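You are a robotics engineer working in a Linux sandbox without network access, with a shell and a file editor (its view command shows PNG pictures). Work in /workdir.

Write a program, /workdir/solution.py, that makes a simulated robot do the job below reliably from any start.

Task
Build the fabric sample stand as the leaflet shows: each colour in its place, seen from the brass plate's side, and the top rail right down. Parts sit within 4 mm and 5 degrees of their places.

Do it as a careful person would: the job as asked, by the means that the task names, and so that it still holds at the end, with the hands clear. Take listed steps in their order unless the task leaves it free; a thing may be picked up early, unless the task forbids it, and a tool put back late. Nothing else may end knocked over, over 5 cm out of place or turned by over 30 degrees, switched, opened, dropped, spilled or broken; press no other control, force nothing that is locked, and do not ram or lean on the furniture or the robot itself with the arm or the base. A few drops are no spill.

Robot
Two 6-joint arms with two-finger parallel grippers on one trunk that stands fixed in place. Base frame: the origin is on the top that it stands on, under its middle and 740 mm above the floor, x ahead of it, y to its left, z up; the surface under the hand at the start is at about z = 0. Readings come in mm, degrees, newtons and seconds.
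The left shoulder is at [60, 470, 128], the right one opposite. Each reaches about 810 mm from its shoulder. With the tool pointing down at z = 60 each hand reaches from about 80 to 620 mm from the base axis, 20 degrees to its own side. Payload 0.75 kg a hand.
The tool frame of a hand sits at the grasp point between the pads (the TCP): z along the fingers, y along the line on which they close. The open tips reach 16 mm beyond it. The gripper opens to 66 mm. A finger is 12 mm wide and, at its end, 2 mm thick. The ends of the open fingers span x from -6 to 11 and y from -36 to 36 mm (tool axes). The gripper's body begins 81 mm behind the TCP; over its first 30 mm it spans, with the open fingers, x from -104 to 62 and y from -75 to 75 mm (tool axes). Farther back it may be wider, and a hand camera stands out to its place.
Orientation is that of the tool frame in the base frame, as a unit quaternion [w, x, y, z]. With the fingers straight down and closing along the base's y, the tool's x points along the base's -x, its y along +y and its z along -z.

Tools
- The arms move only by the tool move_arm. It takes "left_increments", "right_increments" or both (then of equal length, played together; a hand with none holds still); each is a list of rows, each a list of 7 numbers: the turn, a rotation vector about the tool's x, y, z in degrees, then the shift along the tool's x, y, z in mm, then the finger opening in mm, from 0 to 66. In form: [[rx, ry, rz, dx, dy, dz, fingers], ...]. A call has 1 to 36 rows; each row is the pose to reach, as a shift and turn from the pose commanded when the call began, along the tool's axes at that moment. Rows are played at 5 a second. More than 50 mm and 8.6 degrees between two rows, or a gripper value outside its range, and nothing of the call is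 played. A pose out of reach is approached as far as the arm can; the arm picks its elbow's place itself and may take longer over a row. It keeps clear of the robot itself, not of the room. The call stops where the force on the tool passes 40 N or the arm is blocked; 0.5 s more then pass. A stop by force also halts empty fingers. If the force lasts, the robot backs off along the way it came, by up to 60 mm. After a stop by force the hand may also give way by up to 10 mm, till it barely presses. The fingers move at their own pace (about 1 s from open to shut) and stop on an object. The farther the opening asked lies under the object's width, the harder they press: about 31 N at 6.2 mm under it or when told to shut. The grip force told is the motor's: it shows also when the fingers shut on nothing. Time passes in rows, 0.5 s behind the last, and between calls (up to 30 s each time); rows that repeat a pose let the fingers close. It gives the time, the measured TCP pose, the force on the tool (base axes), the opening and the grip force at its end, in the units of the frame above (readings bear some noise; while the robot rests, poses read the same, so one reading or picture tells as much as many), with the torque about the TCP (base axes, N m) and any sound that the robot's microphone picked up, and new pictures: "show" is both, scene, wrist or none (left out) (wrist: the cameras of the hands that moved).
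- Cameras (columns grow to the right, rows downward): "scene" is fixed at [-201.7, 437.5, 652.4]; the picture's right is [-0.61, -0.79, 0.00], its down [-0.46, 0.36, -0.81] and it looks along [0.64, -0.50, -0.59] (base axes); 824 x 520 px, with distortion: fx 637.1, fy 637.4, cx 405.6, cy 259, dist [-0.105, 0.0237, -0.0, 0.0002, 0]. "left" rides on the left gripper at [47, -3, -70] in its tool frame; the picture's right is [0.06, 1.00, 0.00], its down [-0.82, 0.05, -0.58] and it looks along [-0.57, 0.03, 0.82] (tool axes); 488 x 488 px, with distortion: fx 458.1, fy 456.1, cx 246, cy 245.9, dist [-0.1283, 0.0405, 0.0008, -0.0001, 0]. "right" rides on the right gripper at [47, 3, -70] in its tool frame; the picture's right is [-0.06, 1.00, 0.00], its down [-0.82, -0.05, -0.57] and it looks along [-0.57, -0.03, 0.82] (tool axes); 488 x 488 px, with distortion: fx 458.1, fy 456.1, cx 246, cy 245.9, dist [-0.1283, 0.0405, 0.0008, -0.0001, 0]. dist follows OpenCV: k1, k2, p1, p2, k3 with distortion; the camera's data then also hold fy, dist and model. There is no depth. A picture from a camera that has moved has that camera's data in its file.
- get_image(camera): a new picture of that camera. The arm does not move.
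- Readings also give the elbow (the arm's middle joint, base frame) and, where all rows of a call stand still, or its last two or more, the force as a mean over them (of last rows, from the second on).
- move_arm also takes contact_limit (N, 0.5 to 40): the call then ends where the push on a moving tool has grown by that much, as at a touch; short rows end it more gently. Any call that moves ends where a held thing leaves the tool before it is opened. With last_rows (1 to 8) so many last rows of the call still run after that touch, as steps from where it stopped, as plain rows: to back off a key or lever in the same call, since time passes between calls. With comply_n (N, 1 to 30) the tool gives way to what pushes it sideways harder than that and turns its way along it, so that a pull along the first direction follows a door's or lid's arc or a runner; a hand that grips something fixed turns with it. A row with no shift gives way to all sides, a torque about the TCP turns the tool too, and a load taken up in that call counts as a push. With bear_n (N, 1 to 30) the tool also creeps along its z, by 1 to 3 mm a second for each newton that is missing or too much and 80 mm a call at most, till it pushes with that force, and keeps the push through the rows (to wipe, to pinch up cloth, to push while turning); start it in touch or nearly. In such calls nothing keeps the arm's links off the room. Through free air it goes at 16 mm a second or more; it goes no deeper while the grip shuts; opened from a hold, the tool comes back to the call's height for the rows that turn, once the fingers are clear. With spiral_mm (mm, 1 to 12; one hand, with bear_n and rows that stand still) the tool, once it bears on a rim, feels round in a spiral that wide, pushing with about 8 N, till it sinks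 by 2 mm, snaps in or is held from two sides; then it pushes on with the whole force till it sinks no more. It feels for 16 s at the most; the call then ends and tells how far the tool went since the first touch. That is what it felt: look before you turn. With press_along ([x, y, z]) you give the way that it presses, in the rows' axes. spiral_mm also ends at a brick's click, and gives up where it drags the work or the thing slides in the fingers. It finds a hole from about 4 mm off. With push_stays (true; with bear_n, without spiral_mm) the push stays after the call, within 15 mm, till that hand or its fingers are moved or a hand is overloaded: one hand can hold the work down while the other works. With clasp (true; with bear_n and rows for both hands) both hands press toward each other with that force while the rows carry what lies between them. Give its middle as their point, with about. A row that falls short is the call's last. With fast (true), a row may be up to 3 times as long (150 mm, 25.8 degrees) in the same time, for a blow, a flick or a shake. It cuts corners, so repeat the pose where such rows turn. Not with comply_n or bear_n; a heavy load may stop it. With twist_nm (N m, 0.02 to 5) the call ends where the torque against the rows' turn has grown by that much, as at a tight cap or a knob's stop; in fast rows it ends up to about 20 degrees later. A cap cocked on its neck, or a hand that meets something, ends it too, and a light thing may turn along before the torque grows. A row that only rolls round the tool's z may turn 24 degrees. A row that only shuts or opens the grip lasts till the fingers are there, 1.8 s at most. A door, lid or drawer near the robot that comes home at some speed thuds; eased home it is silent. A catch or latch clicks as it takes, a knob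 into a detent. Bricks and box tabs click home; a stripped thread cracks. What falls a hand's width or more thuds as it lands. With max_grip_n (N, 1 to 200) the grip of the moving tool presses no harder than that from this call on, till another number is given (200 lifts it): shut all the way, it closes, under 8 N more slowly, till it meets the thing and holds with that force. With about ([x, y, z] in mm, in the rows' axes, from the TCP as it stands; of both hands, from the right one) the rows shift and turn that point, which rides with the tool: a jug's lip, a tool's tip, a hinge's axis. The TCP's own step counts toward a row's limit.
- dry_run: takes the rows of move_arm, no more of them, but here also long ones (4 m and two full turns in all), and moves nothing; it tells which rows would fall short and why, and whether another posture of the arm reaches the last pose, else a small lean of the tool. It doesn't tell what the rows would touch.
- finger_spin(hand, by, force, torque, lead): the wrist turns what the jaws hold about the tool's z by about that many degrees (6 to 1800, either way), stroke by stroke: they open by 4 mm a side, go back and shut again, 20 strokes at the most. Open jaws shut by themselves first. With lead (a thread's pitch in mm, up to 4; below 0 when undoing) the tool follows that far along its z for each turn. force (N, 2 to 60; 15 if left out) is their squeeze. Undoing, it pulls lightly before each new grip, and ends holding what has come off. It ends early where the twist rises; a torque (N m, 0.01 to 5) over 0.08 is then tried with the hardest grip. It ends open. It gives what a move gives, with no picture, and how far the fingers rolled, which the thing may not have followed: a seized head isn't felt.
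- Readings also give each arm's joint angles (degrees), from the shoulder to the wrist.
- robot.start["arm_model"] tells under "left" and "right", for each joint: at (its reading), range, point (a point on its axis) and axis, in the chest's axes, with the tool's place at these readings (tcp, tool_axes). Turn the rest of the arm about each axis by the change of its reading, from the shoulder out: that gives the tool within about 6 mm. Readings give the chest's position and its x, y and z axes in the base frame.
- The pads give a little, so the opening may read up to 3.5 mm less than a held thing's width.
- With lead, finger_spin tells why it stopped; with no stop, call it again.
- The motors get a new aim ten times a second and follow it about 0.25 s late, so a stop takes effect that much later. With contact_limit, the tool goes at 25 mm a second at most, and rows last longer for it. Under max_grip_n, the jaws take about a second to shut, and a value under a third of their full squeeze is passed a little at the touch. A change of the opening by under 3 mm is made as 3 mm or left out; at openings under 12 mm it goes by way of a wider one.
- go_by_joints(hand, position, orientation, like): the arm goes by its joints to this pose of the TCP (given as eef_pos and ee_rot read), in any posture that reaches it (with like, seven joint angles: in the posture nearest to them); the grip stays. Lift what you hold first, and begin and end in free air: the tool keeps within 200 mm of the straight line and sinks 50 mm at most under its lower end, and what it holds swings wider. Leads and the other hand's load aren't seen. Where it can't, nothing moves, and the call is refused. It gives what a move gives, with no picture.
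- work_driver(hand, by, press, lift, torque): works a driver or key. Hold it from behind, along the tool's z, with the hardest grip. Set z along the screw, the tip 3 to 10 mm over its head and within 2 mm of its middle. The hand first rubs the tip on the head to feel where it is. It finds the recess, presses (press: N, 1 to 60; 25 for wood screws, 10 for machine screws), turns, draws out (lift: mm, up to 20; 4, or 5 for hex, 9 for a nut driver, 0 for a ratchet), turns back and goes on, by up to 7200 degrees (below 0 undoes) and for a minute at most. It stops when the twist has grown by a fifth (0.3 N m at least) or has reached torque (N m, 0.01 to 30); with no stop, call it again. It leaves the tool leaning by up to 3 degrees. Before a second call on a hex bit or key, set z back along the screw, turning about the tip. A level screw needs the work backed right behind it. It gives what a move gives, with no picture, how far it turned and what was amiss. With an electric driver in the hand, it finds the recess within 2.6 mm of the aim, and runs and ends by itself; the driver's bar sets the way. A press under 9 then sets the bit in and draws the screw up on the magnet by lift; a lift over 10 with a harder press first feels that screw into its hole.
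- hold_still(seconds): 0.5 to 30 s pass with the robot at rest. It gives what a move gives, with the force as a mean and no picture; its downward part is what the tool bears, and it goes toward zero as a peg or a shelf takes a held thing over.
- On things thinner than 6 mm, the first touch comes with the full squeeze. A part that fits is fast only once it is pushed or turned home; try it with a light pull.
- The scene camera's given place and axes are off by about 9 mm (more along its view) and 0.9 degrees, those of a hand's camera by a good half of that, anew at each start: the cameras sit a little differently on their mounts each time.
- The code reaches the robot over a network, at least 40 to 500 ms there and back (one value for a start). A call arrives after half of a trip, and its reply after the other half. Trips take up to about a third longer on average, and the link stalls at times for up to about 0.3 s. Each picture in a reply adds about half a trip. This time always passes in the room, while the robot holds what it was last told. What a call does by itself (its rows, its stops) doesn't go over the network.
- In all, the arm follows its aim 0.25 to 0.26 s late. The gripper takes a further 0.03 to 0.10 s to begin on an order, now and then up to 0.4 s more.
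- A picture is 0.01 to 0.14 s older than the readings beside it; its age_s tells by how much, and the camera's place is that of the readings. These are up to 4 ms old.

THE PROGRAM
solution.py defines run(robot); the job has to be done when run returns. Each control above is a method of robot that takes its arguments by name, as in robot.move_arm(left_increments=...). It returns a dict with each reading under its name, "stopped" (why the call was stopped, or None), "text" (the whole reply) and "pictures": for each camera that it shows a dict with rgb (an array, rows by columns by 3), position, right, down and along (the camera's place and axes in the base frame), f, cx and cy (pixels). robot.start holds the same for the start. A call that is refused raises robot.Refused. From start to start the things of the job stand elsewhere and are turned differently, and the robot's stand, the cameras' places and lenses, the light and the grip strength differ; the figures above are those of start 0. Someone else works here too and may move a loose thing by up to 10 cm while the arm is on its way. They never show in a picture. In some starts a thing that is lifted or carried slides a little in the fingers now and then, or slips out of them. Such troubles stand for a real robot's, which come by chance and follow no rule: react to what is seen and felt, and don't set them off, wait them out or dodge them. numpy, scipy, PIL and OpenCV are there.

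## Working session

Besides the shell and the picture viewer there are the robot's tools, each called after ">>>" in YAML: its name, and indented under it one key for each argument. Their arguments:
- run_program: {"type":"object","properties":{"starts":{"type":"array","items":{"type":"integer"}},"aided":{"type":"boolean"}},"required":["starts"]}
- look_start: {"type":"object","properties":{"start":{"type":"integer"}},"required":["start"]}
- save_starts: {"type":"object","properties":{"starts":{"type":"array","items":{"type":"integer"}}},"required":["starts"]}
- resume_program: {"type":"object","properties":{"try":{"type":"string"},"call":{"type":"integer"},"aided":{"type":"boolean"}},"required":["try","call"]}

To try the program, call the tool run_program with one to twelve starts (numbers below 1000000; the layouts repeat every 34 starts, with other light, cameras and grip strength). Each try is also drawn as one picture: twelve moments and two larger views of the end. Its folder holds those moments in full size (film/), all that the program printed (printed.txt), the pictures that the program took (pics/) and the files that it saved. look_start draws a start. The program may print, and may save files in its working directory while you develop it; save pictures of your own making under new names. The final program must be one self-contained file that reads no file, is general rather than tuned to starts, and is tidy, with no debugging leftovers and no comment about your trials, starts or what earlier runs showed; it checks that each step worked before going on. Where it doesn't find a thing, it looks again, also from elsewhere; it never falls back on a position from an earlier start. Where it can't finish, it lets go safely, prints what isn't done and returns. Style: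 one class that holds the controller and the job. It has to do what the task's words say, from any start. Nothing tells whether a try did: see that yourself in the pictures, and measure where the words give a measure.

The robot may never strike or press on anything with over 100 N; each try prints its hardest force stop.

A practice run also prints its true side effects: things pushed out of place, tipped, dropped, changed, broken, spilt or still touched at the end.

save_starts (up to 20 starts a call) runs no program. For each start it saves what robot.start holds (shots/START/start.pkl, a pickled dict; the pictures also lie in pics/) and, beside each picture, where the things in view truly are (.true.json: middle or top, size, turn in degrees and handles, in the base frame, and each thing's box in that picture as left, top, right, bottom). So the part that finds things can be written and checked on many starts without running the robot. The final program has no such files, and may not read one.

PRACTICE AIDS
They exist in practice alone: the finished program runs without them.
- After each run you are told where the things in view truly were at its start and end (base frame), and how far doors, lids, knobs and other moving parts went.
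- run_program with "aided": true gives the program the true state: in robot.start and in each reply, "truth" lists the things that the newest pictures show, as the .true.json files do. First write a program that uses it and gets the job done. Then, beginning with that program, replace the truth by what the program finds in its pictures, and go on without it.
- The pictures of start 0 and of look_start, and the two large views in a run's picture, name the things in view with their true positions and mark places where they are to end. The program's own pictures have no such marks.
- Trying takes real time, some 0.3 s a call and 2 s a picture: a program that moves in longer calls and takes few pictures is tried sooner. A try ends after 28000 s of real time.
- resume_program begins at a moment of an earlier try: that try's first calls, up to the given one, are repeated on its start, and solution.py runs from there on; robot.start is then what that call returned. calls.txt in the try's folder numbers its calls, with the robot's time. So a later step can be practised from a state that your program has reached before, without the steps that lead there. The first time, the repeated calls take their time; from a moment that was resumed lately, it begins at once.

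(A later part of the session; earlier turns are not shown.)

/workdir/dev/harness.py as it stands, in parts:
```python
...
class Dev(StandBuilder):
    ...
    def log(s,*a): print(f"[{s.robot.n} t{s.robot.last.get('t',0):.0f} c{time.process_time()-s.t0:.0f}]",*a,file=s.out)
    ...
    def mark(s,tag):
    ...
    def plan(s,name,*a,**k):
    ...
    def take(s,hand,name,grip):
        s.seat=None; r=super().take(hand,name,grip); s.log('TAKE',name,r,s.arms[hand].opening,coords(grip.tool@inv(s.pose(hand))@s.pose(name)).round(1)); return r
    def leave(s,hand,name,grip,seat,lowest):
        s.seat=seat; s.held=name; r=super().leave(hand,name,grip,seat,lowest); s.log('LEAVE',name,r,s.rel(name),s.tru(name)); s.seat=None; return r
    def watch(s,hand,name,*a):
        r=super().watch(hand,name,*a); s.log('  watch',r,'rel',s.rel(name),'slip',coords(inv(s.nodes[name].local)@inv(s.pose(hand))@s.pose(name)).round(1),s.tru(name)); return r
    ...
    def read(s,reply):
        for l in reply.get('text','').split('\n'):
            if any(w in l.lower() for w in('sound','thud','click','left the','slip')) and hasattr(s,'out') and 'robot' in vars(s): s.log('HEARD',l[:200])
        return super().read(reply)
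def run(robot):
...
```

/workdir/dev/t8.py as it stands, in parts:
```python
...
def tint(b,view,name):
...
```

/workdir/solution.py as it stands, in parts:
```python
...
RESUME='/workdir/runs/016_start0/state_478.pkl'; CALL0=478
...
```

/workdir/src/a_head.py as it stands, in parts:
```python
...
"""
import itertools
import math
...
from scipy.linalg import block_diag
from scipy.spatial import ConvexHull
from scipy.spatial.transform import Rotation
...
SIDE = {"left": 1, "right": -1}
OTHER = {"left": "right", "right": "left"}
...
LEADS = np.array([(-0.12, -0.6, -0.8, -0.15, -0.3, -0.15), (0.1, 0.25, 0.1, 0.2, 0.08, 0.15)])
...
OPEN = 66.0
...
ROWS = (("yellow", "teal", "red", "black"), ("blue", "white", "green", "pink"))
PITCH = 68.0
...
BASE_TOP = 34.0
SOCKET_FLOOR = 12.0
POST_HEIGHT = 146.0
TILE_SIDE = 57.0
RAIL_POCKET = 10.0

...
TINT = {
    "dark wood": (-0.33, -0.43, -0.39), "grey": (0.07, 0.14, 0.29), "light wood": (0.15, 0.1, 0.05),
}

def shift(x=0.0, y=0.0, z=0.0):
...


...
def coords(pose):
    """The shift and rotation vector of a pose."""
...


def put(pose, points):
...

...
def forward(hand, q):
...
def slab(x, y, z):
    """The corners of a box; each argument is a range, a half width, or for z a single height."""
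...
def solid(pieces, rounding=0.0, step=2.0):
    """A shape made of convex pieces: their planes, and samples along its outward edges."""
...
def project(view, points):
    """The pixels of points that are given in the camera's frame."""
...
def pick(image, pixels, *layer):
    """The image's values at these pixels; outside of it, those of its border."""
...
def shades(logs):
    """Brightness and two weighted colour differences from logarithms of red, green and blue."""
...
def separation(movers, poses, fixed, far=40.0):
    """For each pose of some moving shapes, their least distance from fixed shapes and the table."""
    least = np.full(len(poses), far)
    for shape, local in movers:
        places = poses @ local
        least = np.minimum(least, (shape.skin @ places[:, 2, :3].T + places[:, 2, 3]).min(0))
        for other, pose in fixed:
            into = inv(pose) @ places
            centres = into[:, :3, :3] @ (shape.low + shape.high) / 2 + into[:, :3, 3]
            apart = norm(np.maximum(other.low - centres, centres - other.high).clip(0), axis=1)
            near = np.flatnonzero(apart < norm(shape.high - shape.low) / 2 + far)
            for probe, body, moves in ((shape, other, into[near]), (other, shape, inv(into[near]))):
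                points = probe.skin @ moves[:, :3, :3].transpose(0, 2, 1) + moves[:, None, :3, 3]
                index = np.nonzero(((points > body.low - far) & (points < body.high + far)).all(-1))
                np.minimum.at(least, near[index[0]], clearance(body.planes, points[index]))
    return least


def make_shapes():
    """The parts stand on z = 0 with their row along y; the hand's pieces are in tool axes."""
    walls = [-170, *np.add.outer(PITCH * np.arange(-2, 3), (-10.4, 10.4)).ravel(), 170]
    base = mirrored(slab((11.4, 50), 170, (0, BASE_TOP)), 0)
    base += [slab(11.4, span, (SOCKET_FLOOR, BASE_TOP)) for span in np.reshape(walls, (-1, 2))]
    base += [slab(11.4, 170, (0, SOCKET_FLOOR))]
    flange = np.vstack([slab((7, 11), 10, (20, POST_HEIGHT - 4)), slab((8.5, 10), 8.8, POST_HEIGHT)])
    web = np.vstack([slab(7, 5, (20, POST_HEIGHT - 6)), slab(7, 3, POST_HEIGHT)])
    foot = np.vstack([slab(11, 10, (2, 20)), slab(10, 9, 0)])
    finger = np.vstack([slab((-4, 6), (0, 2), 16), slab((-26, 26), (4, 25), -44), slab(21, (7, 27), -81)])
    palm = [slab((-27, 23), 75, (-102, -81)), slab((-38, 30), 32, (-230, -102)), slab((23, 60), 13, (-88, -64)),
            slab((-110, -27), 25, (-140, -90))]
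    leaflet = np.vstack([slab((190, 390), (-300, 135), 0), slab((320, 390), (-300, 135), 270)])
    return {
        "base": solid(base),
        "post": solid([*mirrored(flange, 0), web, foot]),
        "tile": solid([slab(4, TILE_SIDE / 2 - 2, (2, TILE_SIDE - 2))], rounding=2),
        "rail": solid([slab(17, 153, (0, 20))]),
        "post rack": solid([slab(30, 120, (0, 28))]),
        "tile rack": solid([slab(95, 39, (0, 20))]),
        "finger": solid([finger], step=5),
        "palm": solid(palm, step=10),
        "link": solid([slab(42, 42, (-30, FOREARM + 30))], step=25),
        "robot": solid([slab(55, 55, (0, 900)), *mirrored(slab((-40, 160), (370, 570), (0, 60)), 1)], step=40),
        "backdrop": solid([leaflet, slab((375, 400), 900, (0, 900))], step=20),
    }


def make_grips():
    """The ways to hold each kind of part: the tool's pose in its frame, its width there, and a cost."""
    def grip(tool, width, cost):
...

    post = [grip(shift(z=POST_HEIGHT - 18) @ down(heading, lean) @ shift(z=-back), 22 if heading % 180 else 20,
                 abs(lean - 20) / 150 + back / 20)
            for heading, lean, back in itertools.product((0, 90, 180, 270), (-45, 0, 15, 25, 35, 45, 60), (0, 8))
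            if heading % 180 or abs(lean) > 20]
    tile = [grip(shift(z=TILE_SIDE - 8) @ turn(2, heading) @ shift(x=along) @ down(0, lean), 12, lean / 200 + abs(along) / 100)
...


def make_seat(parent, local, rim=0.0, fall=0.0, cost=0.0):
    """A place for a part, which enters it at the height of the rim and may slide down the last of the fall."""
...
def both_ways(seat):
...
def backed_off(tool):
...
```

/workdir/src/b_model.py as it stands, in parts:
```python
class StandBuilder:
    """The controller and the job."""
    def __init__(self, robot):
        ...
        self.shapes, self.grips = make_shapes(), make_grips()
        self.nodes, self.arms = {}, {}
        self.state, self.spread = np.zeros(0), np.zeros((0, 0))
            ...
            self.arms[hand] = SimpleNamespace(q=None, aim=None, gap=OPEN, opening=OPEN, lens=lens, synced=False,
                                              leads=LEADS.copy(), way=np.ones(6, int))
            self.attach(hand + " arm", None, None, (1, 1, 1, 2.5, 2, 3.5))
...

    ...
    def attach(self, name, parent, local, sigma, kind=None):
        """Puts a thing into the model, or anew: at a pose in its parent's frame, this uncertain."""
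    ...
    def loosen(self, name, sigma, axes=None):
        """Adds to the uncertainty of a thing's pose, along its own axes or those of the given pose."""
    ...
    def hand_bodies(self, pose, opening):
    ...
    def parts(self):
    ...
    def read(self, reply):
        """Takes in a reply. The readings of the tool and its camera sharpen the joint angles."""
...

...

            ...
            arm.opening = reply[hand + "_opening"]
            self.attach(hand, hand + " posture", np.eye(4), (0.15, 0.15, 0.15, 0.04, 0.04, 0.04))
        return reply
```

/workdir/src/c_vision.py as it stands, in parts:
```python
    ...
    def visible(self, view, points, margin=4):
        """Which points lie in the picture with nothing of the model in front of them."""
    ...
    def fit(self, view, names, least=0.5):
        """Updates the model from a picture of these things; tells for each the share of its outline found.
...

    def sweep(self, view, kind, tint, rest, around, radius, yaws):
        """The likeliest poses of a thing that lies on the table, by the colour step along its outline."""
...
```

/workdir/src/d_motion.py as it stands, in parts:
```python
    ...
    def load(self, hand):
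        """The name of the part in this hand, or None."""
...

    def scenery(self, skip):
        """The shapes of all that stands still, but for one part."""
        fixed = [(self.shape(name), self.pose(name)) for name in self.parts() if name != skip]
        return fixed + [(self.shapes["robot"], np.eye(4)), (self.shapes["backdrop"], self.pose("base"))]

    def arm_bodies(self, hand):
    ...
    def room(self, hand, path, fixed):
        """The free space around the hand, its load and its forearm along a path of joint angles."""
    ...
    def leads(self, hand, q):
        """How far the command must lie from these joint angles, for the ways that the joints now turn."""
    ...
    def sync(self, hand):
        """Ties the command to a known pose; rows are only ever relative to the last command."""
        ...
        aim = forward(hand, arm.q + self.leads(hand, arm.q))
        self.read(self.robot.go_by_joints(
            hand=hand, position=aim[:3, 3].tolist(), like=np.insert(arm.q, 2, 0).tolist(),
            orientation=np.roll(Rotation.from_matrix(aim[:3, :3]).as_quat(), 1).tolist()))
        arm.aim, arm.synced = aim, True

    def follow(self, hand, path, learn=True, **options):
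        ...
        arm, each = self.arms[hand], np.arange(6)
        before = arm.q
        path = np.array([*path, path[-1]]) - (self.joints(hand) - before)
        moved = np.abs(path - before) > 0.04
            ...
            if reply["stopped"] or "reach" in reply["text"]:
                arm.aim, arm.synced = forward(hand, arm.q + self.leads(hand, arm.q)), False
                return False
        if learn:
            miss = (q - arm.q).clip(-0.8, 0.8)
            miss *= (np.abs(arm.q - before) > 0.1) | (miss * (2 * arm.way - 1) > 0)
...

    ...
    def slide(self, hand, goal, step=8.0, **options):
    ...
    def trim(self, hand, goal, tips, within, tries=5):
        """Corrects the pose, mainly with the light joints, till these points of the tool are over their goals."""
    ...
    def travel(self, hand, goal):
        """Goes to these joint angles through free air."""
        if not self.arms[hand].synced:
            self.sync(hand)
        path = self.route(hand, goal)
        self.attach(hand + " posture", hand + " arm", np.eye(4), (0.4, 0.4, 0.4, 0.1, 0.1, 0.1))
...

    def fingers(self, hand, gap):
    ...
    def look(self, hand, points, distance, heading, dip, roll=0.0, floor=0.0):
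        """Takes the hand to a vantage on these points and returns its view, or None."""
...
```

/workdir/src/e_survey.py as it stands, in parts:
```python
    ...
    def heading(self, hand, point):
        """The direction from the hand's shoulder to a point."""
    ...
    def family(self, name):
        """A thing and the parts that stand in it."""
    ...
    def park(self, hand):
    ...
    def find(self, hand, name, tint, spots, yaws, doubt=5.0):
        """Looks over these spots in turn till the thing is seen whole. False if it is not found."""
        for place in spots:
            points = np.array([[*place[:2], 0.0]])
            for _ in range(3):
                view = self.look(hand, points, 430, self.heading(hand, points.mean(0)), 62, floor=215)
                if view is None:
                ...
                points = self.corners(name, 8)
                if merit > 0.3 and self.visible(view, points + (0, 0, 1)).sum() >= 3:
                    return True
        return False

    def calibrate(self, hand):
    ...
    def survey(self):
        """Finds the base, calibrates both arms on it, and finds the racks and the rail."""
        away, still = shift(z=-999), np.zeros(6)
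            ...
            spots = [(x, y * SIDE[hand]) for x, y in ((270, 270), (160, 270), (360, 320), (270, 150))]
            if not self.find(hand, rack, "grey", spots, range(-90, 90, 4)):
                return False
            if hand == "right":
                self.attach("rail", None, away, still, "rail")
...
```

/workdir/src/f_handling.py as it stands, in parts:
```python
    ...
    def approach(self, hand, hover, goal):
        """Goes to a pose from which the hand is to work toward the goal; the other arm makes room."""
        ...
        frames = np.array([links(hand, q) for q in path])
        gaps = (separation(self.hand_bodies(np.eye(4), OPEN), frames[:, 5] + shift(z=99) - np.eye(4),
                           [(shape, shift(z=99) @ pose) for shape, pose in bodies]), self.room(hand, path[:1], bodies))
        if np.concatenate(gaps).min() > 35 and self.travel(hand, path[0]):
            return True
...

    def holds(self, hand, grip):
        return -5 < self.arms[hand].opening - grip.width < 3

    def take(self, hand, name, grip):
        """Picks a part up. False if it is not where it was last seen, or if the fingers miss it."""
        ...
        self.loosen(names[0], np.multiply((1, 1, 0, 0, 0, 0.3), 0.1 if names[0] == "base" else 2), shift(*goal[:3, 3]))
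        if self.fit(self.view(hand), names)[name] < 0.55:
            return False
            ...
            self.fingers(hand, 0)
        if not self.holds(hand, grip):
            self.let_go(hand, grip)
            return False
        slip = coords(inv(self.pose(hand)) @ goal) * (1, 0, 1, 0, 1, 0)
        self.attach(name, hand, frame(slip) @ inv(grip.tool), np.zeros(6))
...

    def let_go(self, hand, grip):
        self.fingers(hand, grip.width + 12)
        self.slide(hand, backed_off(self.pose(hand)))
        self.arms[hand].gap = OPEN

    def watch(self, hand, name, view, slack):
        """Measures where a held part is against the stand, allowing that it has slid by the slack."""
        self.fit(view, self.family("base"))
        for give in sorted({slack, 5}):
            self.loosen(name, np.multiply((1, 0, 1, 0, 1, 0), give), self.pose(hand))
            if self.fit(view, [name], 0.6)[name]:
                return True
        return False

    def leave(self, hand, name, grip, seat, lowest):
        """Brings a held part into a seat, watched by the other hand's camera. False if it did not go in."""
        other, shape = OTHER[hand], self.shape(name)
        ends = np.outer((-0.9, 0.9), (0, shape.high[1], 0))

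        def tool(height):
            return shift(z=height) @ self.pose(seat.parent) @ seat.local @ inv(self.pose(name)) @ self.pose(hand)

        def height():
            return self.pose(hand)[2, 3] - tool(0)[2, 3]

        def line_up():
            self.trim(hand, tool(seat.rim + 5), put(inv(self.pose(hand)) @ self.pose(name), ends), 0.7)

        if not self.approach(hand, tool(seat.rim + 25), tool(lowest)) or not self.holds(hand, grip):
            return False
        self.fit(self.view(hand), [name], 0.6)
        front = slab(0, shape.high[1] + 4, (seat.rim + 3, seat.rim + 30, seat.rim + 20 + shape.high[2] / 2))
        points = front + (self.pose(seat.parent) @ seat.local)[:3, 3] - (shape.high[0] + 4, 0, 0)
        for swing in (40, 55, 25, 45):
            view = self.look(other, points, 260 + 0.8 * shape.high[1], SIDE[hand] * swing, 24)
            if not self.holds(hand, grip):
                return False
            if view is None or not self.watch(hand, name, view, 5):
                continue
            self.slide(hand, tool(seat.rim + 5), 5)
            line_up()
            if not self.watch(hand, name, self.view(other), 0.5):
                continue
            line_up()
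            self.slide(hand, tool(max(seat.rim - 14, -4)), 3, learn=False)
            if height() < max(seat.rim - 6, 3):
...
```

```bash
cd /workdir; cp -r src dev/src_v1; python3 - <<'E'
import re
def sub(f,a,b,n=1):
    s=open('src/'+f).read(); assert s.count(a)>=1,(f,a); open('src/'+f,'w').write(s.replace(a,b) if n==0 else s.replace(a,b,n))
f='a_head.py'
sub(f,'RAIL_POCKET = 10.0','RAIL_POCKET = 9.5')
sub(f,'''    "dark wood": (-0.33, -0.43, -0.39), "grey": (0.07, 0.14, 0.29), "light wood": (0.15, 0.1, 0.05),
''','''    "dark wood": (-0.33, -0.43, -0.39), "light wood": (0.15, 0.1, 0.05), "grey": (0.07, 0.14, 0.29),
    "yellow": (-0.02, -0.06, -0.68), "teal": (-0.9, -0.38, -0.16), "red": (-0.19, -0.71, -0.67),
    "black": (-0.82, -0.73, -0.52), "blue": (-0.8, -0.49, 0.11), "white": (0.13, 0.22, 0.4),
    "green": (-0.66, -0.35, -0.6), "pink": (-0.02, -0.23, -0.02),
''')
sub(f,'from scipy.spatial import ConvexHull','from scipy.optimize import linear_sum_assignment\nfrom scipy.spatial import ConvexHull')
sub(f,'their least distance from fixed shapes and the table.','their least distance from fixed shapes.')
sub(f,'''        least = np.minimum(least, (shape.skin @ places[:, 2, :3].T + places[:, 2, 3]).min(0))
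''','')
sub(f,'''    return {
        "base"''','''    bystanders = np.vstack([slab((-100, 375), (540, 900), (0, 50)), slab((-100, 375), (640, 900), 160)])
    return {
        "base"''')
sub(f,'''solid([leaflet, slab((375, 400), 900, (0, 900))], step=20),
''','''solid([leaflet, bystanders, slab((375, 400), 900, (0, 900))], step=20),
        "table": solid([slab(1500, 1500, (-500, 0))], step=3000),
''')
sub(f,'''abs(lean - 20) / 150 + back / 20)''','''abs(lean - 20) / 150 + back / 20 + (0 if heading % 180 else 0.2))''')
sub(f,'if heading % 180 or abs(lean) > 20]','if heading % 180 or abs(lean) > 30]')
f='b_model.py'
sub(f,'leads=LEADS.copy(), way=np.ones(6, int))','leads=LEADS.copy(), way=np.ones(6, int), grip=None)')
sub(f,'self.nodes, self.arms = {}, {}','self.nodes, self.arms, self.tints = {}, {}, {}')
sub(f,'''0.04, 0.04, 0.04))
        return reply
''','''0.04, 0.04, 0.04))
        for hand, arm in self.arms.items():
            if arm.grip and arm.opening < arm.grip.width - 6:
                name = self.load(hand)
                self.attach(name, None, self.pose(name), np.zeros(6))
                arm.grip, arm.synced, self.arms[OTHER[hand]].synced = None, False, False
                raise InterruptedError(f"the {self.nodes[name].kind} slipped out of the fingers")
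        return reply
''')
f='c_vision.py'
sub(f,'''    def sweep(''','''    def tint(self, view, name):
        """The colour of a thing's top, relative to the table around it."""
        shape, pose = self.shape(name), self.pose(name)
        top = put(pose, self.random.uniform(np.r_[shape.low[:2] + 3, shape.high[2]], shape.high - (3, 3, 0), (200, 3)))
        table = (pose[:3, 3] + self.random.uniform(-150, 150, (400, 3))) * (1, 1, 0)
        medians = []
        for points in (top, table):
            seen = self.visible(view, points)
            points = put(inv(self.pose(view.eye)), points[seen] if seen.any() else points)
            medians.append(np.median(pick(view.image, project(view, points)), 0))
        return medians[0] - medians[1]

    def sweep(''')
f='d_motion.py'
sub(f,'''    def scenery(self, skip):
        """The shapes of all that stands still, but for one part."""
        fixed = [(self.shape(name), self.pose(name)) for name in self.parts() if name != skip]
        return fixed + [(self.shapes["robot"], np.eye(4)), (self.shapes["backdrop"], self.pose("base"))]
''','''    def things(self, skip):
        """The shapes of all that stands on the table, but for one part."""
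        fixed = [(self.shape(name), self.pose(name)) for name in self.parts() if name != skip]
        return fixed + [(self.shapes["robot"], np.eye(4)), (self.shapes["backdrop"], self.pose("base"))]

    def scenery(self, skip):
        return self.things(skip) + [(self.shapes["table"], np.eye(4))]
''')
sub(f,'''        self.read(self.robot.go_by_joints(
            hand=hand, position=aim[:3, 3].tolist(), like=np.insert(arm.q, 2, 0).tolist(),
            orientation=np.roll(Rotation.from_matrix(aim[:3, :3]).as_quat(), 1).tolist()))
        arm.aim, arm.synced = aim, True
''','''        arm.aim = aim
        with contextlib.suppress(self.robot.Refused):
            self.read(self.robot.go_by_joints(
                hand=hand, position=aim[:3, 3].tolist(), like=np.insert(arm.q, 2, 0).tolist(),
                orientation=np.roll(Rotation.from_matrix(aim[:3, :3]).as_quat(), 1).tolist()))
            arm.synced = True
''')
sub('a_head.py','import itertools','import contextlib\nimport itertools')
sub(f,'''        before = arm.q
''','''        if not arm.synced:
            self.sync(hand)
        before = arm.q
''')
sub(f,'''                arm.aim, arm.synced = forward(hand, arm.q + self.leads(hand, arm.q)), False
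''','''                arm.synced = False
''')
sub(f,'        if learn:\n','        if learn and arm.synced:\n')
sub(f,'''        if not self.arms[hand].synced:
            self.sync(hand)
        path = self.route''','''        path = self.route''')
f='e_survey.py'
sub(f,'''        """Looks over these spots in turn till the thing is seen whole. False if it is not found."""
        for place in spots:
            points = np.array([[*place[:2], 0.0]])
            for _ in range(3):
''','''        """Looks over these spots in turn till the thing is seen well. Returns that view, or None."""
        for place in spots:
            points = np.array([[*place[:2], 0.0]])
            for centred in (False, True, True):
''')
sub(f,'''                if merit > 0.3 and self.visible(view, points + (0, 0, 1)).sum() >= 3:
                    return True
        return False
''','''                if merit > 0.3 and (centred or self.visible(view, points + (0, 0, 1)).all()):
                    return view
        return None
''')
sub(f,'''            if not self.find(hand, rack, "grey", spots, range(-90, 90, 4)):
                return False
''','''            view = self.find(hand, rack, "grey", spots, range(-90, 90, 4))
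            if not view:
                return False
            self.tints.update({name: self.tint(view, name) for name in self.family(rack)[1:]})
''')
f='f_handling.py'
sub(f,'''        gaps = (separation(self.hand_bodies(np.eye(4), OPEN), frames[:, 5] + shift(z=99) - np.eye(4),
                           [(shape, shift(z=99) @ pose) for shape, pose in bodies]), self.room(hand, path[:1], bodies))
''','''        gaps = separation(self.hand_bodies(np.eye(4), OPEN), frames[:, 5], bodies), self.room(hand, path[:1], bodies)
''')
sub(f,'''    def holds(self, hand, grip):
        return -5 < self.arms[hand].opening - grip.width < 3

''','')
sub(f,'''        if self.fit(self.view(hand), names)[name] < 0.55:''','''        self.loosen(name, (0.7, 0.7, 0.2, 0.5, 0.5, 1))
        if self.fit(self.view(hand), names)[name] < 0.55:''')
sub(f,'''        if not self.holds(hand, grip):
            self.let_go(hand, grip)
            return False
''','''        if not -5 < self.arms[hand].opening - grip.width < 3:
            self.let_go(hand, grip)
            return False
        self.arms[hand].grip = grip
''')
sub(f,'''    def let_go(self, hand, grip):
''','''    def let_go(self, hand, grip):
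        self.arms[hand].grip = None
''')
s=open('src/'+f).read(); i=s.index('    def watch(')
s=s[:i]+'''    def watch(self, hand, name, view, slack):
        """Measures where a held part is against the stand, allowing that it has slid by the slack."""
        self.fit(view, self.family("base"))
        for give in sorted({slack, 5}):
            self.loosen(name, np.multiply((1, 0.05, 1, 0.1, 1, 0.1), give), self.pose(hand))
            if self.fit(view, [name], 0.6)[name]:
                return True
        return False

    def leave(self, hand, name, seat, lowest):
        """Brings a held part into a seat, watched by the other hand's camera. False if it did not go in."""
        other, shape = OTHER[hand], self.shape(name)
        ends = np.outer((-0.9, 0.9), (0, shape.high[1], 0))

        def tool(height):
            return shift(z=height) @ self.pose(seat.parent) @ seat.local @ inv(self.pose(name)) @ self.pose(hand)

        def line_up():
            self.trim(hand, tool(seat.rim + 5), put(inv(self.pose(hand)) @ self.pose(name), ends), 0.7)

        def enters(depth, least):
            self.slide(hand, tool(max(seat.rim - depth, -4)), 3, learn=False)
            return self.pose(hand)[2, 3] - tool(0)[2, 3] < max(seat.rim - least, 3)

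        if not self.approach(hand, tool(seat.rim + 25), tool(lowest)):
            return False
        front = slab(0, shape.high[1] + 4, (seat.rim + 3, seat.rim + 30, seat.rim + 20 + shape.high[2] / 2))
        points = front + (self.pose(seat.parent) @ seat.local)[:3, 3] - (shape.high[0] + 4, 0, 0)
        for swing in (40, 55, 25, 45, 60, 30):
            view = self.look(other, points, 260 + 0.8 * shape.high[1], SIDE[hand] * swing, 24)
            if view is None or not self.watch(hand, name, view, 5):
                continue
            self.fit(self.view(hand), [name], 0.6)
            self.slide(hand, tool(seat.rim + 5), 5)
            line_up()
            if not self.watch(hand, name, self.view(other), 0.5):
                continue
            line_up()
            if enters(7, 1.5) and enters(14, 6):
                break
            self.slide(hand, tool(seat.rim + 20), 4, learn=False)
            self.loosen(name, (0, 0.5, 0, 1.5, 0, 1.5), self.pose(hand))
        else:
            return False
        self.slide(hand, tool(lowest or -3), 3, learn=False)
        self.attach(name, seat.parent, seat.local, (0.5, 0.5, 2, 0.7, 0.5, 1))
        self.let_go(hand, self.arms[hand].grip)
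        return self.fit(self.view(other), self.family(seat.parent or name))[name] > 0.55
'''
open('src/'+f,'w').write(s)
E
cat > src/g_job.py <<'E'

    # ------------------------------------------------------------------ the job

    def seated(self, name, seat):
        """Whether the model has the part in this seat, with no corner more than 3 mm out."""
        shape, own = self.shape(name), self.pose(name)
        corners = slab(*np.c_[shape.low, shape.high])
        return self.nodes[name].parent == seat.parent and any(
            norm(put(own, corners) - put(self.pose(seat.parent) @ way.local, corners), axis=1).max() < 3 + 0.01 * shape.high[2]
            for way in both_ways(seat))

    def clearings(self, name):
        """Free places on the table in front of the base, to stand a part on."""
        x = self.pose("base")[0, 3]
        poses = np.array([shift(x - ahead, y) for ahead in (130, 170) for y in (0, -60, 60, -120, 120)])
        free = separation([(self.shape(name), np.eye(4))], poses, self.things(name)) > 25
        return [make_seat(None, pose) for pose in poses[free][:3]]

    def recover(self, name):
        for hand in SIDE:
            if self.load(hand):
                return False
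        for hand, arm in self.arms.items():
            if arm.gap < OPEN:
                self.slide(hand, backed_off(self.pose(hand)))
                self.fingers(hand, OPEN)
            self.park(hand)
        holder = self.nodes[name].parent or name
        pose = self.pose(holder)
        hand = "left" if pose[1, 3] > -50 else "right"
        if holder != "rail" and "rack" not in holder:
            for hand in SIDE:
                self.look(hand, pose[None, :3, 3] * (1, 1, 0), 430, self.heading(hand, pose[:3, 3]), 62, floor=215)
                self.park(hand)
            return False
        spots = pose[:2, 3] + np.array([(0, 0), (0, 90), (0, -90), (-90, 0)])
        return bool(self.find(hand, holder, "grey" if "rack" in holder else "dark wood", spots,
                              coords(pose)[5] + np.arange(-60, 61, 4)))

    def install(self, name, seat, stops):
        """Brings a part into its seat, by way of stops if need be, and tries again after a mishap."""
        for _ in range(8):
            move = self.plan(name, seat, stops or self.clearings(name))
            try:
                done = move and self.take(move[0], name, move[1]) and self.leave(move[0], name, *move[2:])
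            except InterruptedError as mishap:
                print(mishap)
                done = False
            if done and self.seated(name, seat):
                return True
            if not done and not self.recover(name):
                return False
        return False

    def steps(self):
        """The leaflet's steps: what is to be fitted, the part, its seat, and seats that can serve as stops."""
        sockets = [make_seat("base", shift(0, PITCH * k, SOCKET_FLOOR), BASE_TOP - SOCKET_FLOOR) for k in range(-2, 3)]
        steps = [(f"post {k + 1}", f"post {4 - k}", sockets[k], sockets[k + 1:]) for k in range(5)]
        colours, names = sum(ROWS, ()), list(self.tints)
        misfits = [[norm(self.tints[name] - shades(TINT[colour])) for name in names] for colour in colours]
        top = SOCKET_FLOOR + POST_HEIGHT
        for k, tile in zip(*linear_sum_assignment(misfits)):
            floor = BASE_TOP + TILE_SIDE * (k // 4)
            seat = make_seat("base", shift(0, PITCH * (1.5 - k % 4), floor), top - floor, top - floor - 25)
            steps.append((f"the {colours[k]} tile", names[tile], seat, []))
        return steps + [("the rail", "rail", make_seat("base", shift(z=top - RAIL_POCKET), RAIL_POCKET), [])]

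    def build(self):
        if not self.survey():
            print("Not done: a part of the kit was not found, so nothing is fitted.")
            return
        steps = self.steps()
        for k, (_, name, seat, stops) in enumerate(steps):
            if not self.install(name, seat, stops):
                print("Not fitted:", ", ".join(step[0] for step in steps[k:]))
                break
        else:
            print("The stand is built.")
        for hand in SIDE:
            self.park(hand)


def run(robot):
    StandBuilder(robot).build()
E
python3 - <<'E'
s=open('/workdir/dev/harness.py').read()
s=s.replace("""    def leave(s,hand,name,grip,seat,lowest):
        s.seat=seat; s.held=name; r=super().leave(hand,name,grip,seat,lowest);""","""    def install(s,name,*a):
        r=super().install(name,*a); s.log('INSTALL',name,r); s.mark(name); return r
    def survey(s):
        if RESUME: return True
        r=super().survey(); s.log('TINTS',{k:v.round(2).tolist() for k,v in s.tints.items()}); s.mark('survey'); return r
    def steps(s):
        r=super().steps(); s.log('STEPS',[x[:2] for x in r[5:13]]); return [x for x in r if not(RESUME and s.seated(x[1],x[2]))]
    def recover(s,name,*a):
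        s.seat=None; s.log('RECOVER',name); s.mark('mishap'); r=super().recover(name,*a); s.log('RECOVERED',name,r); return r
    def leave(s,hand,name,seat,lowest):
        s.seat=seat; s.held=name; r=super().leave(hand,name,seat,lowest);""")
s=s.replace("""        return super().read(reply)""","""        if reply.get('stopped') and hasattr(s,'out') and 'robot' in vars(s): s.log('STOP',reply['stopped'],[reply[h+'_opening'] for h in SIDE],[reply[h+'_eef_pos'] for h in SIDE])
        return super().read(reply)""")
open('/workdir/dev/harness.py','w').write(s)
E
echo 'def script(b): b.build()' > dev/s5.py; dev/mk.sh dev/s5.py; cat dev/t6.py
```

```text
exec(open('dev/off.py').read())
from layouts import L
import time
st=pickle.load(open('shots/3/start.pkl','rb'))
BY={0:(335,-100),1:(335,-100),4:(335,-100),10:(335,-100),3:(285,0),16:(285,0),21:(335,0),22:(335,-50),9:(335,-50),11:(335,-50),13:(335,0),32:(295,0)}
def scene(s):
    b=StandBuilder(Fake(st)); z=np.zeros(6); T=L[s]
    b.attach('base',None,shift(*BY[s]),z,'base')
    P=sorted([t for t in T if 'grooved' in t['name']],key=lambda t:t['centre'][1]); 
    c=np.array(P[2]['centre'][:2]); b.attach('post rack',None,shift(*c)@turn(2,(P[2]['yaw']+180)%180-90),z,'post rack')
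    for k in range(5): b.attach(f'post {k}','post rack',shift(0,48*(k-2),8),z,'post')
    for h in SIDE:
        P=[t for t in T if 'fabric' in t['name'] and t['centre'][1]*SIDE[h]>0]; c=np.mean([t['centre'][:2] for t in P],0)
        b.attach(h+' rack',None,shift(*c)@turn(2,(P[0]['yaw']+180)%180-90),z,'tile rack')
        for k in range(4): b.attach(f'{h} tile {k}',h+' rack',shift(48*(k-1.5),0,6),z,'tile')
    t=[t for t in T if 'rail' in t['name']][0]; b.attach('rail',None,shift(*t['centre'][:2])@turn(2,(t['yaw']+180)%180-90),z,'rail')
    return b
def desc(g):
    z=g.tool[:3,2]; return f"lean {math.degrees(math.acos(-z[2])):.0f} x{g.tool[:2,0].round(1)} p{g.tool[:3,3].round()}"
def go(b,name,seat,stops):
    for _ in range(3):
        t=time.time(); p=b.plan(name,seat,stops)
        if p is None: print('  ',name,'NO PLAN'); b.attach(name,seat.parent,seat.local,np.zeros(6)); return
        h,g,tg,low=p; q=inverse(h,shift(z=tg.rim+20)@b.pose(tg.parent)@tg.local@g.tool); b.attach(name,tg.parent,tg.local,np.zeros(6))
        print('  ',name,h,desc(g),'to',coords(b.pose(name)).round()[[0,1,2,5]],'fall',low,q.round(),f'{time.time()-t:.1f}s')
        if norm(tg.local[:3,3]-seat.local[:3,3])<1: return
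for s in map(int,sys.argv[1:]):
    b=scene(s); print(s,BY[s])
    S=[make_seat('base',shift(0,PITCH*k,SOCKET_FLOOR),22) for k in range(-2,3)]
    for k in range(5): go(b,f'post {4-k}',S[k],S[k+1:])
    N=dict(red='left tile 0',pink='left tile 1',teal='left tile 2',blue='left tile 3',green='right tile 0',yellow='right tile 1',white='right tile 2',black='right tile 3')
    stops=[make_seat(None,shift(BY[s][0]-130,y)) for y in(0,-60,60)]
    for r,row in enumerate(ROWS):
        for k,c in enumerate(row):
            z=BASE_TOP+TILE_SIDE*r; rim=158-z; go(b,N[c],make_seat('base',shift(0,PITCH*(1.5-k),z),rim,rim-25),stops)
    go(b,'rail',make_seat('base',shift(z=148),10),[])
```

>>> run_program:
  starts: [1,2,4,5,6,7,8,9]
  aided: true

```text
start 1: the program ran to its end; ended at 1319 s after 524 calls; force stops 0; side effects: none; picture: runs/018_start1/film.png
truly, at the start (base frame, mm): grooved post middle [578.0, 267.0, 81.0], turned -112.0 degrees; grooved post middle [559.0, 222.0, 81.0], turned -112.0 degrees; grooved post middle [541.0, 178.0, 81.0], turned -112.0 degrees; fabric tile middle [211.0, -354.0, 34.0], turned -100.0 degrees; fabric tile middle [276.0, 145.0, 34.0], turned -88.0 degrees; fabric tile middle [180.0, 142.0, 34.0], turned -88.0 degrees; fabric tile middle [305.0, -370.0, 34.0], turned -100.0 degrees; fabric tile middle [324.0, 146.0, 34.0], turned -88.0 degrees; fabric tile middle [258.0, -362.0, 34.0], turned -100.0 degrees; fabric tile middle [163.0, -346.0, 34.0], turned -100.0 degrees; fabric tile middle [228.0, 144.0, 34.0], turned -88.0 degrees; top rail middle [451.0, -226.0, 10.0], turned -87.0 degrees; sample stand base middle [335.0, -100.0, 17.0], turned -90.0 degrees; tile holder middle [252.0, 144.0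, 10.0], turned -88.0 degrees; sample stand leaflet middle [626.0, -181.0, 133.0], turned -91.0 degrees; model vase middle [313.0, 472.0, 19.0], turned -90.0 degrees
truly, at the end (base frame, mm): grooved post middle [335.0, -236.0, 85.0], turned -90.0 degrees; grooved post middle [335.0, -168.0, 85.0], turned -90.0 degrees; grooved post middle [335.0, -100.0, 85.0], turned -90.0 degrees; grooved post middle [335.0, -32.0, 85.0], turned -90.0 degrees; grooved post middle [335.0, 36.0, 85.0], turned -90.0 degrees; fabric tile middle [335.0, 2.0, 62.0], turned -90.0 degrees; fabric tile middle [335.0, -66.0, 62.0], turned -90.0 degrees; fabric tile middle [336.0, -133.0, 62.0], turned -90.0 degrees; fabric tile middle [336.0, -202.0, 62.0], turned -90.0 degrees; fabric tile middle [335.0, 2.0, 119.0], turned -89.0 degrees; fabric tile middle [336.0, -66.0, 119.0], turned -90.0 degrees; fabric tile middle [336.0, -133.0, 119.0], turned -90.0 degrees; fabric tile middle [335.0, -202.0, 119.0], turned -90.0 degrees; top rail middle [335.0, -99.0, 159.0], turned -90.0 degrees; tile holder middle [234.0, -358.0, 10.0], turned -99.0 degrees; model vase middle [313.0, 472.0, 19.0], turned -90.0 degrees
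The stand is built.

start 2: the program ran to its end; ended at 1247 s after 493 calls; force stops 0; side effects: none; picture: runs/018_start2/film.png
truly, at the start (base frame, mm): grooved post middle [509.0, 309.0, 81.0], turned -79.0 degrees; grooved post middle [518.0, 262.0, 81.0], turned -79.0 degrees; grooved post middle [527.0, 214.0, 81.0], turned -79.0 degrees; grooved post middle [536.0, 167.0, 81.0], turned -79.0 degrees; grooved post middle [545.0, 120.0, 81.0], turned -79.0 degrees; fabric tile middle [282.0, -296.0, 34.0], turned -90.0 degrees; fabric tile middle [309.0, 240.0, 34.0], turned -66.0 degrees; fabric tile middle [221.0, 202.0, 34.0], turned -66.0 degrees; fabric tile middle [378.0, -295.0, 34.0], turned -90.0 degrees; fabric tile middle [353.0, 259.0, 34.0], turned -66.0 degrees; fabric tile middle [330.0, -295.0, 34.0], turned -90.0 degrees; fabric tile middle [234.0, -296.0, 34.0], turned -90.0 degrees; fabric tile middle [265.0, 221.0, 34.0], turned -66.0 degrees; top rail middle [453.0, -282.0, 10.0], turned -97.0 degrees; model vase middle [313.0, 522.0, 19.0], turned -90.0 degrees; model drawer middle [390.0, 513.0, 10.0], turned -90.0 degrees
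truly, at the end (base frame, mm): grooved post middle [335.0, -186.0, 85.0], turned -90.0 degrees; grooved post middle [335.0, -118.0, 85.0], turned -90.0 degrees; grooved post middle [335.0, -50.0, 85.0], turned -90.0 degrees; grooved post middle [335.0, 18.0, 85.0], turned -90.0 degrees; grooved post middle [335.0, 86.0, 85.0], turned -90.0 degrees; fabric tile middle [335.0, 53.0, 62.0], turned -90.0 degrees; fabric tile middle [335.0, -16.0, 62.0], turned -90.0 degrees; fabric tile middle [335.0, -83.0, 62.0], turned -90.0 degrees; fabric tile middle [335.0, -151.0, 62.0], turned -90.0 degrees; fabric tile middle [335.0, 52.0, 119.0], turned -89.0 degrees; fabric tile middle [335.0, -15.0, 119.0], turned -89.0 degrees; fabric tile middle [336.0, -84.0, 119.0], turned -90.0 degrees; fabric tile middle [335.0, -152.0, 119.0], turned -90.0 degrees; top rail middle [335.0, -49.0, 159.0], turned -90.0 degrees; tile holder middle [304.0, -296.0, 10.0], turned -90.0 degrees; model vase middle [313.0, 522.0, 19.0], turned -90.0 degrees
The stand is built.

start 4: the program ran to its end; ended at 482 s after 188 calls; force stops 0; side effects: stand post is still touched; picture: runs/018_start4/film.png
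truly, at the start (base frame, mm): grooved post middle [550.0, 263.0, 81.0], turned -98.0 degrees; grooved post middle [543.0, 215.0, 81.0], turned -98.0 degrees; grooved post middle [537.0, 168.0, 81.0], turned -98.0 degrees; grooved post middle [530.0, 120.0, 81.0], turned -98.0 degrees; grooved post middle [524.0, 73.0, 81.0], turned -98.0 degrees; fabric tile middle [265.0, -335.0, 34.0], turned -97.0 degrees; fabric tile middle [328.0, 158.0, 34.0], turned -113.0 degrees; fabric tile middle [240.0, 196.0, 34.0], turned -113.0 degrees; fabric tile middle [360.0, -346.0, 34.0], turned -97.0 degrees; fabric tile middle [372.0, 139.0, 34.0], turned -113.0 degrees; fabric tile middle [313.0, -341.0, 34.0], turned -97.0 degrees; fabric tile middle [217.0, -330.0, 34.0], turned -97.0 degrees; fabric tile middle [284.0, 177.0, 34.0], turned -113.0 degrees; top rail middle [466.0, -249.0, 10.0], turned -91.0 degrees; sample stand base middle [335.0, -100.0, 17.0], turned -90.0 degrees; tile holder middle [306.0, 168.0, 10.0], turned -113.0 degrees
truly, at the end (base frame, mm): grooved post middle [335.0, -236.0, 85.0], turned -89.0 degrees; grooved post middle [204.0, 394.0, 257.0], turned -20.0 degrees; grooved post middle [537.0, 168.0, 81.0], turned -98.0 degrees; grooved post middle [530.0, 120.0, 81.0], turned -98.0 degrees; grooved post middle [524.0, 73.0, 81.0], turned -98.0 degrees; fabric tile middle [265.0, -335.0, 34.0], turned -97.0 degrees; fabric tile middle [328.0, 158.0, 34.0], turned -113.0 degrees; fabric tile middle [240.0, 196.0, 34.0], turned -113.0 degrees; fabric tile middle [360.0, -346.0, 34.0], turned -97.0 degrees; fabric tile middle [372.0, 139.0, 34.0], turned -113.0 degrees; fabric tile middle [313.0, -341.0, 34.0], turned -97.0 degrees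; fabric tile middle [217.0, -330.0, 34.0], turned -97.0 degrees; fabric tile middle [284.0, 177.0, 34.0], turned -113.0 degrees; top rail middle [466.0, -249.0, 10.0], turned -91.0 degrees; tile holder middle [289.0, -338.0, 10.0], turned -97.0 degrees; model vase middle [313.0, 472.0, 19.0], turned -90.0 degrees
Not fitted: post 2, post 3, post 4, post 5, the yellow tile, the teal tile, the red tile, the black tile, the blue tile, the white tile, the green tile, the pink tile, the rail

start 5: the program ran to its end; ended at 331 s after 126 calls; force stops 0; side effects: stand post is still touched; picture: runs/018_start5/film.png
truly, at the start (base frame, mm): grooved post middle [475.0, 321.0, 81.0], turned -85.0 degrees; grooved post middle [479.0, 274.0, 81.0], turned -85.0 degrees; grooved post middle [483.0, 226.0, 81.0], turned -85.0 degrees; grooved post middle [487.0, 178.0, 81.0], turned -85.0 degrees; grooved post middle [491.0, 130.0, 81.0], turned -85.0 degrees; fabric tile middle [233.0, -319.0, 34.0], turned -114.0 degrees; fabric tile middle [255.0, 218.0, 34.0], turned -116.0 degrees; fabric tile middle [169.0, 260.0, 34.0], turned -116.0 degrees; fabric tile middle [320.0, -358.0, 34.0], turned -114.0 degrees; fabric tile middle [298.0, 197.0, 34.0], turned -116.0 degrees; fabric tile middle [277.0, -338.0, 34.0], turned -114.0 degrees; fabric tile middle [189.0, -299.0, 34.0], turned -114.0 degrees; fabric tile middle [212.0, 239.0, 34.0], turned -116.0 degrees; top rail middle [478.0, -161.0, 10.0], turned -90.0 degrees; model vase middle [313.0, 522.0, 19.0], turned -90.0 degrees; tile holder middle [255.0, -329.0, 10.0], turned -114.0 degrees
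truly, at the end (base frame, mm): grooved post middle [205.0, 391.0, 259.0], turned -20.0 degrees; grooved post middle [479.0, 273.0, 81.0], turned -85.0 degrees; grooved post middle [483.0, 226.0, 81.0], turned -85.0 degrees; grooved post middle [487.0, 178.0, 81.0], turned -85.0 degrees; grooved post middle [491.0, 130.0, 81.0], turned -85.0 degrees; fabric tile middle [233.0, -319.0, 34.0], turned -114.0 degrees; fabric tile middle [255.0, 218.0, 34.0], turned -116.0 degrees; fabric tile middle [169.0, 260.0, 34.0], turned -116.0 degrees; fabric tile middle [320.0, -358.0, 34.0], turned -114.0 degrees; fabric tile middle [298.0, 197.0, 34.0], turned -116.0 degrees; fabric tile middle [277.0, -338.0, 34.0], turned -114.0 degrees; fabric tile middle [189.0, -299.0, 34.0], turned -114.0 degrees; fabric tile middle [212.0, 239.0, 34.0], turned -116.0 degrees; top rail middle [478.0, -161.0, 10.0], turned -90.0 degrees; tile holder middle [255.0, -329.0, 10.0], turned -114.0 degrees; tile holder middle [234.0, 229.0, 10.0], turned -116.0 degrees
Not fitted: post 1, post 2, post 3, post 4, post 5, the yellow tile, the teal tile, the red tile, the black tile, the blue tile, the white tile, the green tile, the pink tile, the rail

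start 6: the program ran to its end; ended at 1163 s after 453 calls; force stops 0; side effects: none; picture: runs/018_start6/film.png
truly, at the start (base frame, mm): grooved post middle [475.0, 336.0, 81.0], turned -78.0 degrees; grooved post middle [485.0, 289.0, 81.0], turned -78.0 degrees; grooved post middle [495.0, 242.0, 81.0], turned -78.0 degrees; grooved post middle [505.0, 195.0, 81.0], turned -78.0 degrees; grooved post middle [514.0, 148.0, 81.0], turned -78.0 degrees; fabric tile middle [259.0, -314.0, 34.0], turned -94.0 degrees; fabric tile middle [348.0, 237.0, 34.0], turned -88.0 degrees; fabric tile middle [252.0, 233.0, 34.0], turned -88.0 degrees; fabric tile middle [355.0, -320.0, 34.0], turned -94.0 degrees; fabric tile middle [396.0, 239.0, 34.0], turned -88.0 degrees; fabric tile middle [307.0, -317.0, 34.0], turned -94.0 degrees; fabric tile middle [211.0, -311.0, 34.0], turned -94.0 degrees; fabric tile middle [300.0, 235.0, 34.0], turned -88.0 degrees; top rail middle [445.0, -167.0, 10.0], turned -83.0 degrees; tile holder middle [283.0, -315.0, 10.0], turned -94.0 degrees; model drawer middle [390.0, 513.0, 10.0], turned -90.0 degrees
truly, at the end (base frame, mm): grooved post middle [335.0, -186.0, 85.0], turned -90.0 degrees; grooved post middle [335.0, -118.0, 85.0], turned -90.0 degrees; grooved post middle [335.0, -50.0, 85.0], turned -90.0 degrees; grooved post middle [335.0, 18.0, 85.0], turned -90.0 degrees; grooved post middle [335.0, 86.0, 85.0], turned -90.0 degrees; fabric tile middle [335.0, 52.0, 62.0], turned -91.0 degrees; fabric tile middle [335.0, -16.0, 62.0], turned -90.0 degrees; fabric tile middle [335.0, -84.0, 62.0], turned -90.0 degrees; fabric tile middle [335.0, -152.0, 62.0], turned -90.0 degrees;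 fabric tile middle [335.0, 52.0, 119.0], turned -90.0 degrees; fabric tile middle [336.0, -15.0, 119.0], turned -90.0 degrees; fabric tile middle [336.0, -83.0, 119.0], turned -90.0 degrees; fabric tile middle [336.0, -151.0, 119.0], turned -90.0 degrees; top rail middle [335.0, -50.0, 159.0], turned -90.0 degrees; tile holder middle [282.0, -315.0, 10.0], turned -93.0 degrees; tile holder middle [322.0, 237.0, 10.0], turned -88.0 degrees
The stand is built.

start 7: the program ran to its end; ended at 375 s after 126 calls; force stops 0; side effects: stand post is still touched; picture: runs/018_start7/film.png
truly, at the start (base frame, mm): grooved post middle [480.0, 360.0, 81.0], turned -84.0 degrees; grooved post middle [485.0, 312.0, 81.0], turned -84.0 degrees; grooved post middle [489.0, 265.0, 81.0], turned -84.0 degrees; grooved post middle [494.0, 217.0, 81.0], turned -84.0 degrees; grooved post middle [499.0, 169.0, 81.0], turned -84.0 degrees; fabric tile middle [262.0, -359.0, 34.0], turned -89.0 degrees; fabric tile middle [288.0, 186.0, 34.0], turned -88.0 degrees; fabric tile middle [192.0, 183.0, 34.0], turned -88.0 degrees; fabric tile middle [358.0, -357.0, 34.0], turned -89.0 degrees; fabric tile middle [336.0, 188.0, 34.0], turned -88.0 degrees; fabric tile middle [310.0, -358.0, 34.0], turned -89.0 degrees; fabric tile middle [214.0, -359.0, 34.0], turned -89.0 degrees; fabric tile middle [240.0, 185.0, 34.0], turned -88.0 degrees; top rail middle [460.0, -322.0, 10.0], turned -87.0 degrees; tile holder middle [286.0, -358.0, 10.0], turned -89.0 degrees; model vase middle [313.0, 522.0, 19.0], turned -90.0 degrees
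truly, at the end (base frame, mm): grooved post middle [210.0, 394.0, 257.0], turned -20.0 degrees; grooved post middle [485.0, 312.0, 81.0], turned -84.0 degrees; grooved post middle [489.0, 265.0, 81.0], turned -84.0 degrees; grooved post middle [494.0, 217.0, 81.0], turned -84.0 degrees; grooved post middle [499.0, 169.0, 81.0], turned -84.0 degrees; fabric tile middle [262.0, -359.0, 34.0], turned -89.0 degrees; fabric tile middle [288.0, 186.0, 34.0], turned -88.0 degrees; fabric tile middle [192.0, 183.0, 34.0], turned -88.0 degrees; fabric tile middle [358.0, -357.0, 34.0], turned -89.0 degrees; fabric tile middle [336.0, 188.0, 34.0], turned -88.0 degrees; fabric tile middle [310.0, -358.0, 34.0], turned -89.0 degrees; fabric tile middle [214.0, -359.0, 34.0], turned -89.0 degrees; fabric tile middle [240.0, 185.0, 34.0], turned -88.0 degrees; top rail middle [460.0, -322.0, 10.0], turned -87.0 degrees; tile holder middle [286.0, -358.0, 10.0], turned -89.0 degrees; tile holder middle [264.0, 186.0, 10.0], turned -88.0 degrees
Not fitted: post 1, post 2, post 3, post 4, post 5, the yellow tile, the teal tile, the red tile, the black tile, the blue tile, the white tile, the green tile, the pink tile, the rail

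start 8: the program ran to its end; ended at 1148 s after 420 calls; force stops 0; side effects: none; picture: runs/018_start8/film.png
truly, at the start (base frame, mm): grooved post middle [535.0, 313.0, 81.0], turned -87.0 degrees; grooved post middle [537.0, 265.0, 81.0], turned -87.0 degrees; grooved post middle [540.0, 217.0, 81.0], turned -87.0 degrees; grooved post middle [543.0, 169.0, 81.0], turned -87.0 degrees; grooved post middle [546.0, 121.0, 81.0], turned -87.0 degrees; fabric tile middle [315.0, -329.0, 34.0], turned -116.0 degrees; fabric tile middle [406.0, 255.0, 34.0], turned -73.0 degrees; fabric tile middle [314.0, 228.0, 34.0], turned -73.0 degrees; fabric tile middle [401.0, -371.0, 34.0], turned -116.0 degrees; fabric tile middle [452.0, 269.0, 34.0], turned -73.0 degrees; fabric tile middle [358.0, -350.0, 34.0], turned -116.0 degrees; fabric tile middle [271.0, -308.0, 34.0], turned -116.0 degrees; fabric tile middle [360.0, 242.0, 34.0], turned -73.0 degrees; top rail middle [476.0, -272.0, 10.0], turned -91.0 degrees; model drawer middle [390.0, 513.0, 10.0], turned -90.0 degrees; model window middle [467.0, 625.0, 76.0], turned -90.0 degrees
truly, at the end (base frame, mm): grooved post middle [335.0, -185.0, 85.0], turned -90.0 degrees; grooved post middle [335.0, -117.0, 85.0], turned -90.0 degrees; grooved post middle [335.0, -50.0, 85.0], turned -90.0 degrees; grooved post middle [335.0, 18.0, 85.0], turned -90.0 degrees; grooved post middle [335.0, 86.0, 85.0], turned -90.0 degrees; fabric tile middle [335.0, 52.0, 62.0], turned -90.0 degrees; fabric tile middle [335.0, -15.0, 62.0], turned -90.0 degrees; fabric tile middle [335.0, -83.0, 62.0], turned -90.0 degrees; fabric tile middle [335.0, -151.0, 62.0], turned -90.0 degrees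; fabric tile middle [335.0, 52.0, 119.0], turned -90.0 degrees; fabric tile middle [335.0, -15.0, 119.0], turned -90.0 degrees; fabric tile middle [336.0, -83.0, 119.0], turned -90.0 degrees; fabric tile middle [336.0, -151.0, 119.0], turned -90.0 degrees; top rail middle [335.0, -48.0, 159.0], turned -90.0 degrees; tile holder middle [334.0, -339.0, 10.0], turned -116.0 degrees; tile holder middle [382.0, 249.0, 10.0], turned -74.0 degrees
The stand is built.

start 9: the program ran to its end; ended at 1132 s after 468 calls; force stops 0; side effects: none; picture: runs/018_start9/film.png
truly, at the start (base frame, mm): grooved post middle [497.0, 313.0, 81.0], turned -77.0 degrees; grooved post middle [508.0, 266.0, 81.0], turned -77.0 degrees; grooved post middle [519.0, 220.0, 81.0], turned -77.0 degrees; grooved post middle [530.0, 173.0, 81.0], turned -77.0 degrees; grooved post middle [541.0, 126.0, 81.0], turned -77.0 degrees; fabric tile middle [277.0, -315.0, 34.0], turned -112.0 degrees; fabric tile middle [329.0, 210.0, 34.0], turned -75.0 degrees; fabric tile middle [237.0, 185.0, 34.0], turned -75.0 degrees; fabric tile middle [366.0, -350.0, 34.0], turned -112.0 degrees; fabric tile middle [376.0, 222.0, 34.0], turned -75.0 degrees; fabric tile middle [322.0, -333.0, 34.0], turned -112.0 degrees; fabric tile middle [232.0, -297.0, 34.0], turned -112.0 degrees; fabric tile middle [283.0, 197.0, 34.0], turned -75.0 degrees; top rail middle [462.0, -221.0, 10.0], turned -86.0 degrees; tile holder middle [299.0, -324.0, 10.0], turned -112.0 degrees; tile holder middle [306.0, 204.0, 10.0], turned -75.0 degrees
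truly, at the end (base frame, mm): grooved post middle [335.0, -185.0, 85.0], turned -90.0 degrees; grooved post middle [335.0, -118.0, 85.0], turned -90.0 degrees; grooved post middle [335.0, -50.0, 85.0], turned -90.0 degrees; grooved post middle [335.0, 18.0, 85.0], turned -90.0 degrees; grooved post middle [335.0, 86.0, 85.0], turned -90.0 degrees; fabric tile middle [335.0, 52.0, 62.0], turned -89.0 degrees; fabric tile middle [336.0, -16.0, 62.0], turned -90.0 degrees; fabric tile middle [335.0, -84.0, 62.0], turned -89.0 degrees; fabric tile middle [335.0, -151.0, 62.0], turned -90.0 degrees; fabric tile middle [336.0, 52.0, 119.0], turned -90.0 degrees; fabric tile middle [335.0, -15.0, 119.0], turned -90.0 degrees; fabric tile middle [336.0, -83.0, 119.0], turned -90.0 degrees; fabric tile middle [336.0, -151.0, 119.0], turned -90.0 degrees; top rail middle [335.0, -48.0, 159.0], turned -90.0 degrees; tile holder middle [297.0, -323.0, 10.0], turned -112.0 degrees; model vase middle [313.0, 522.0, 19.0], turned -90.0 degrees
The stand is built.
```

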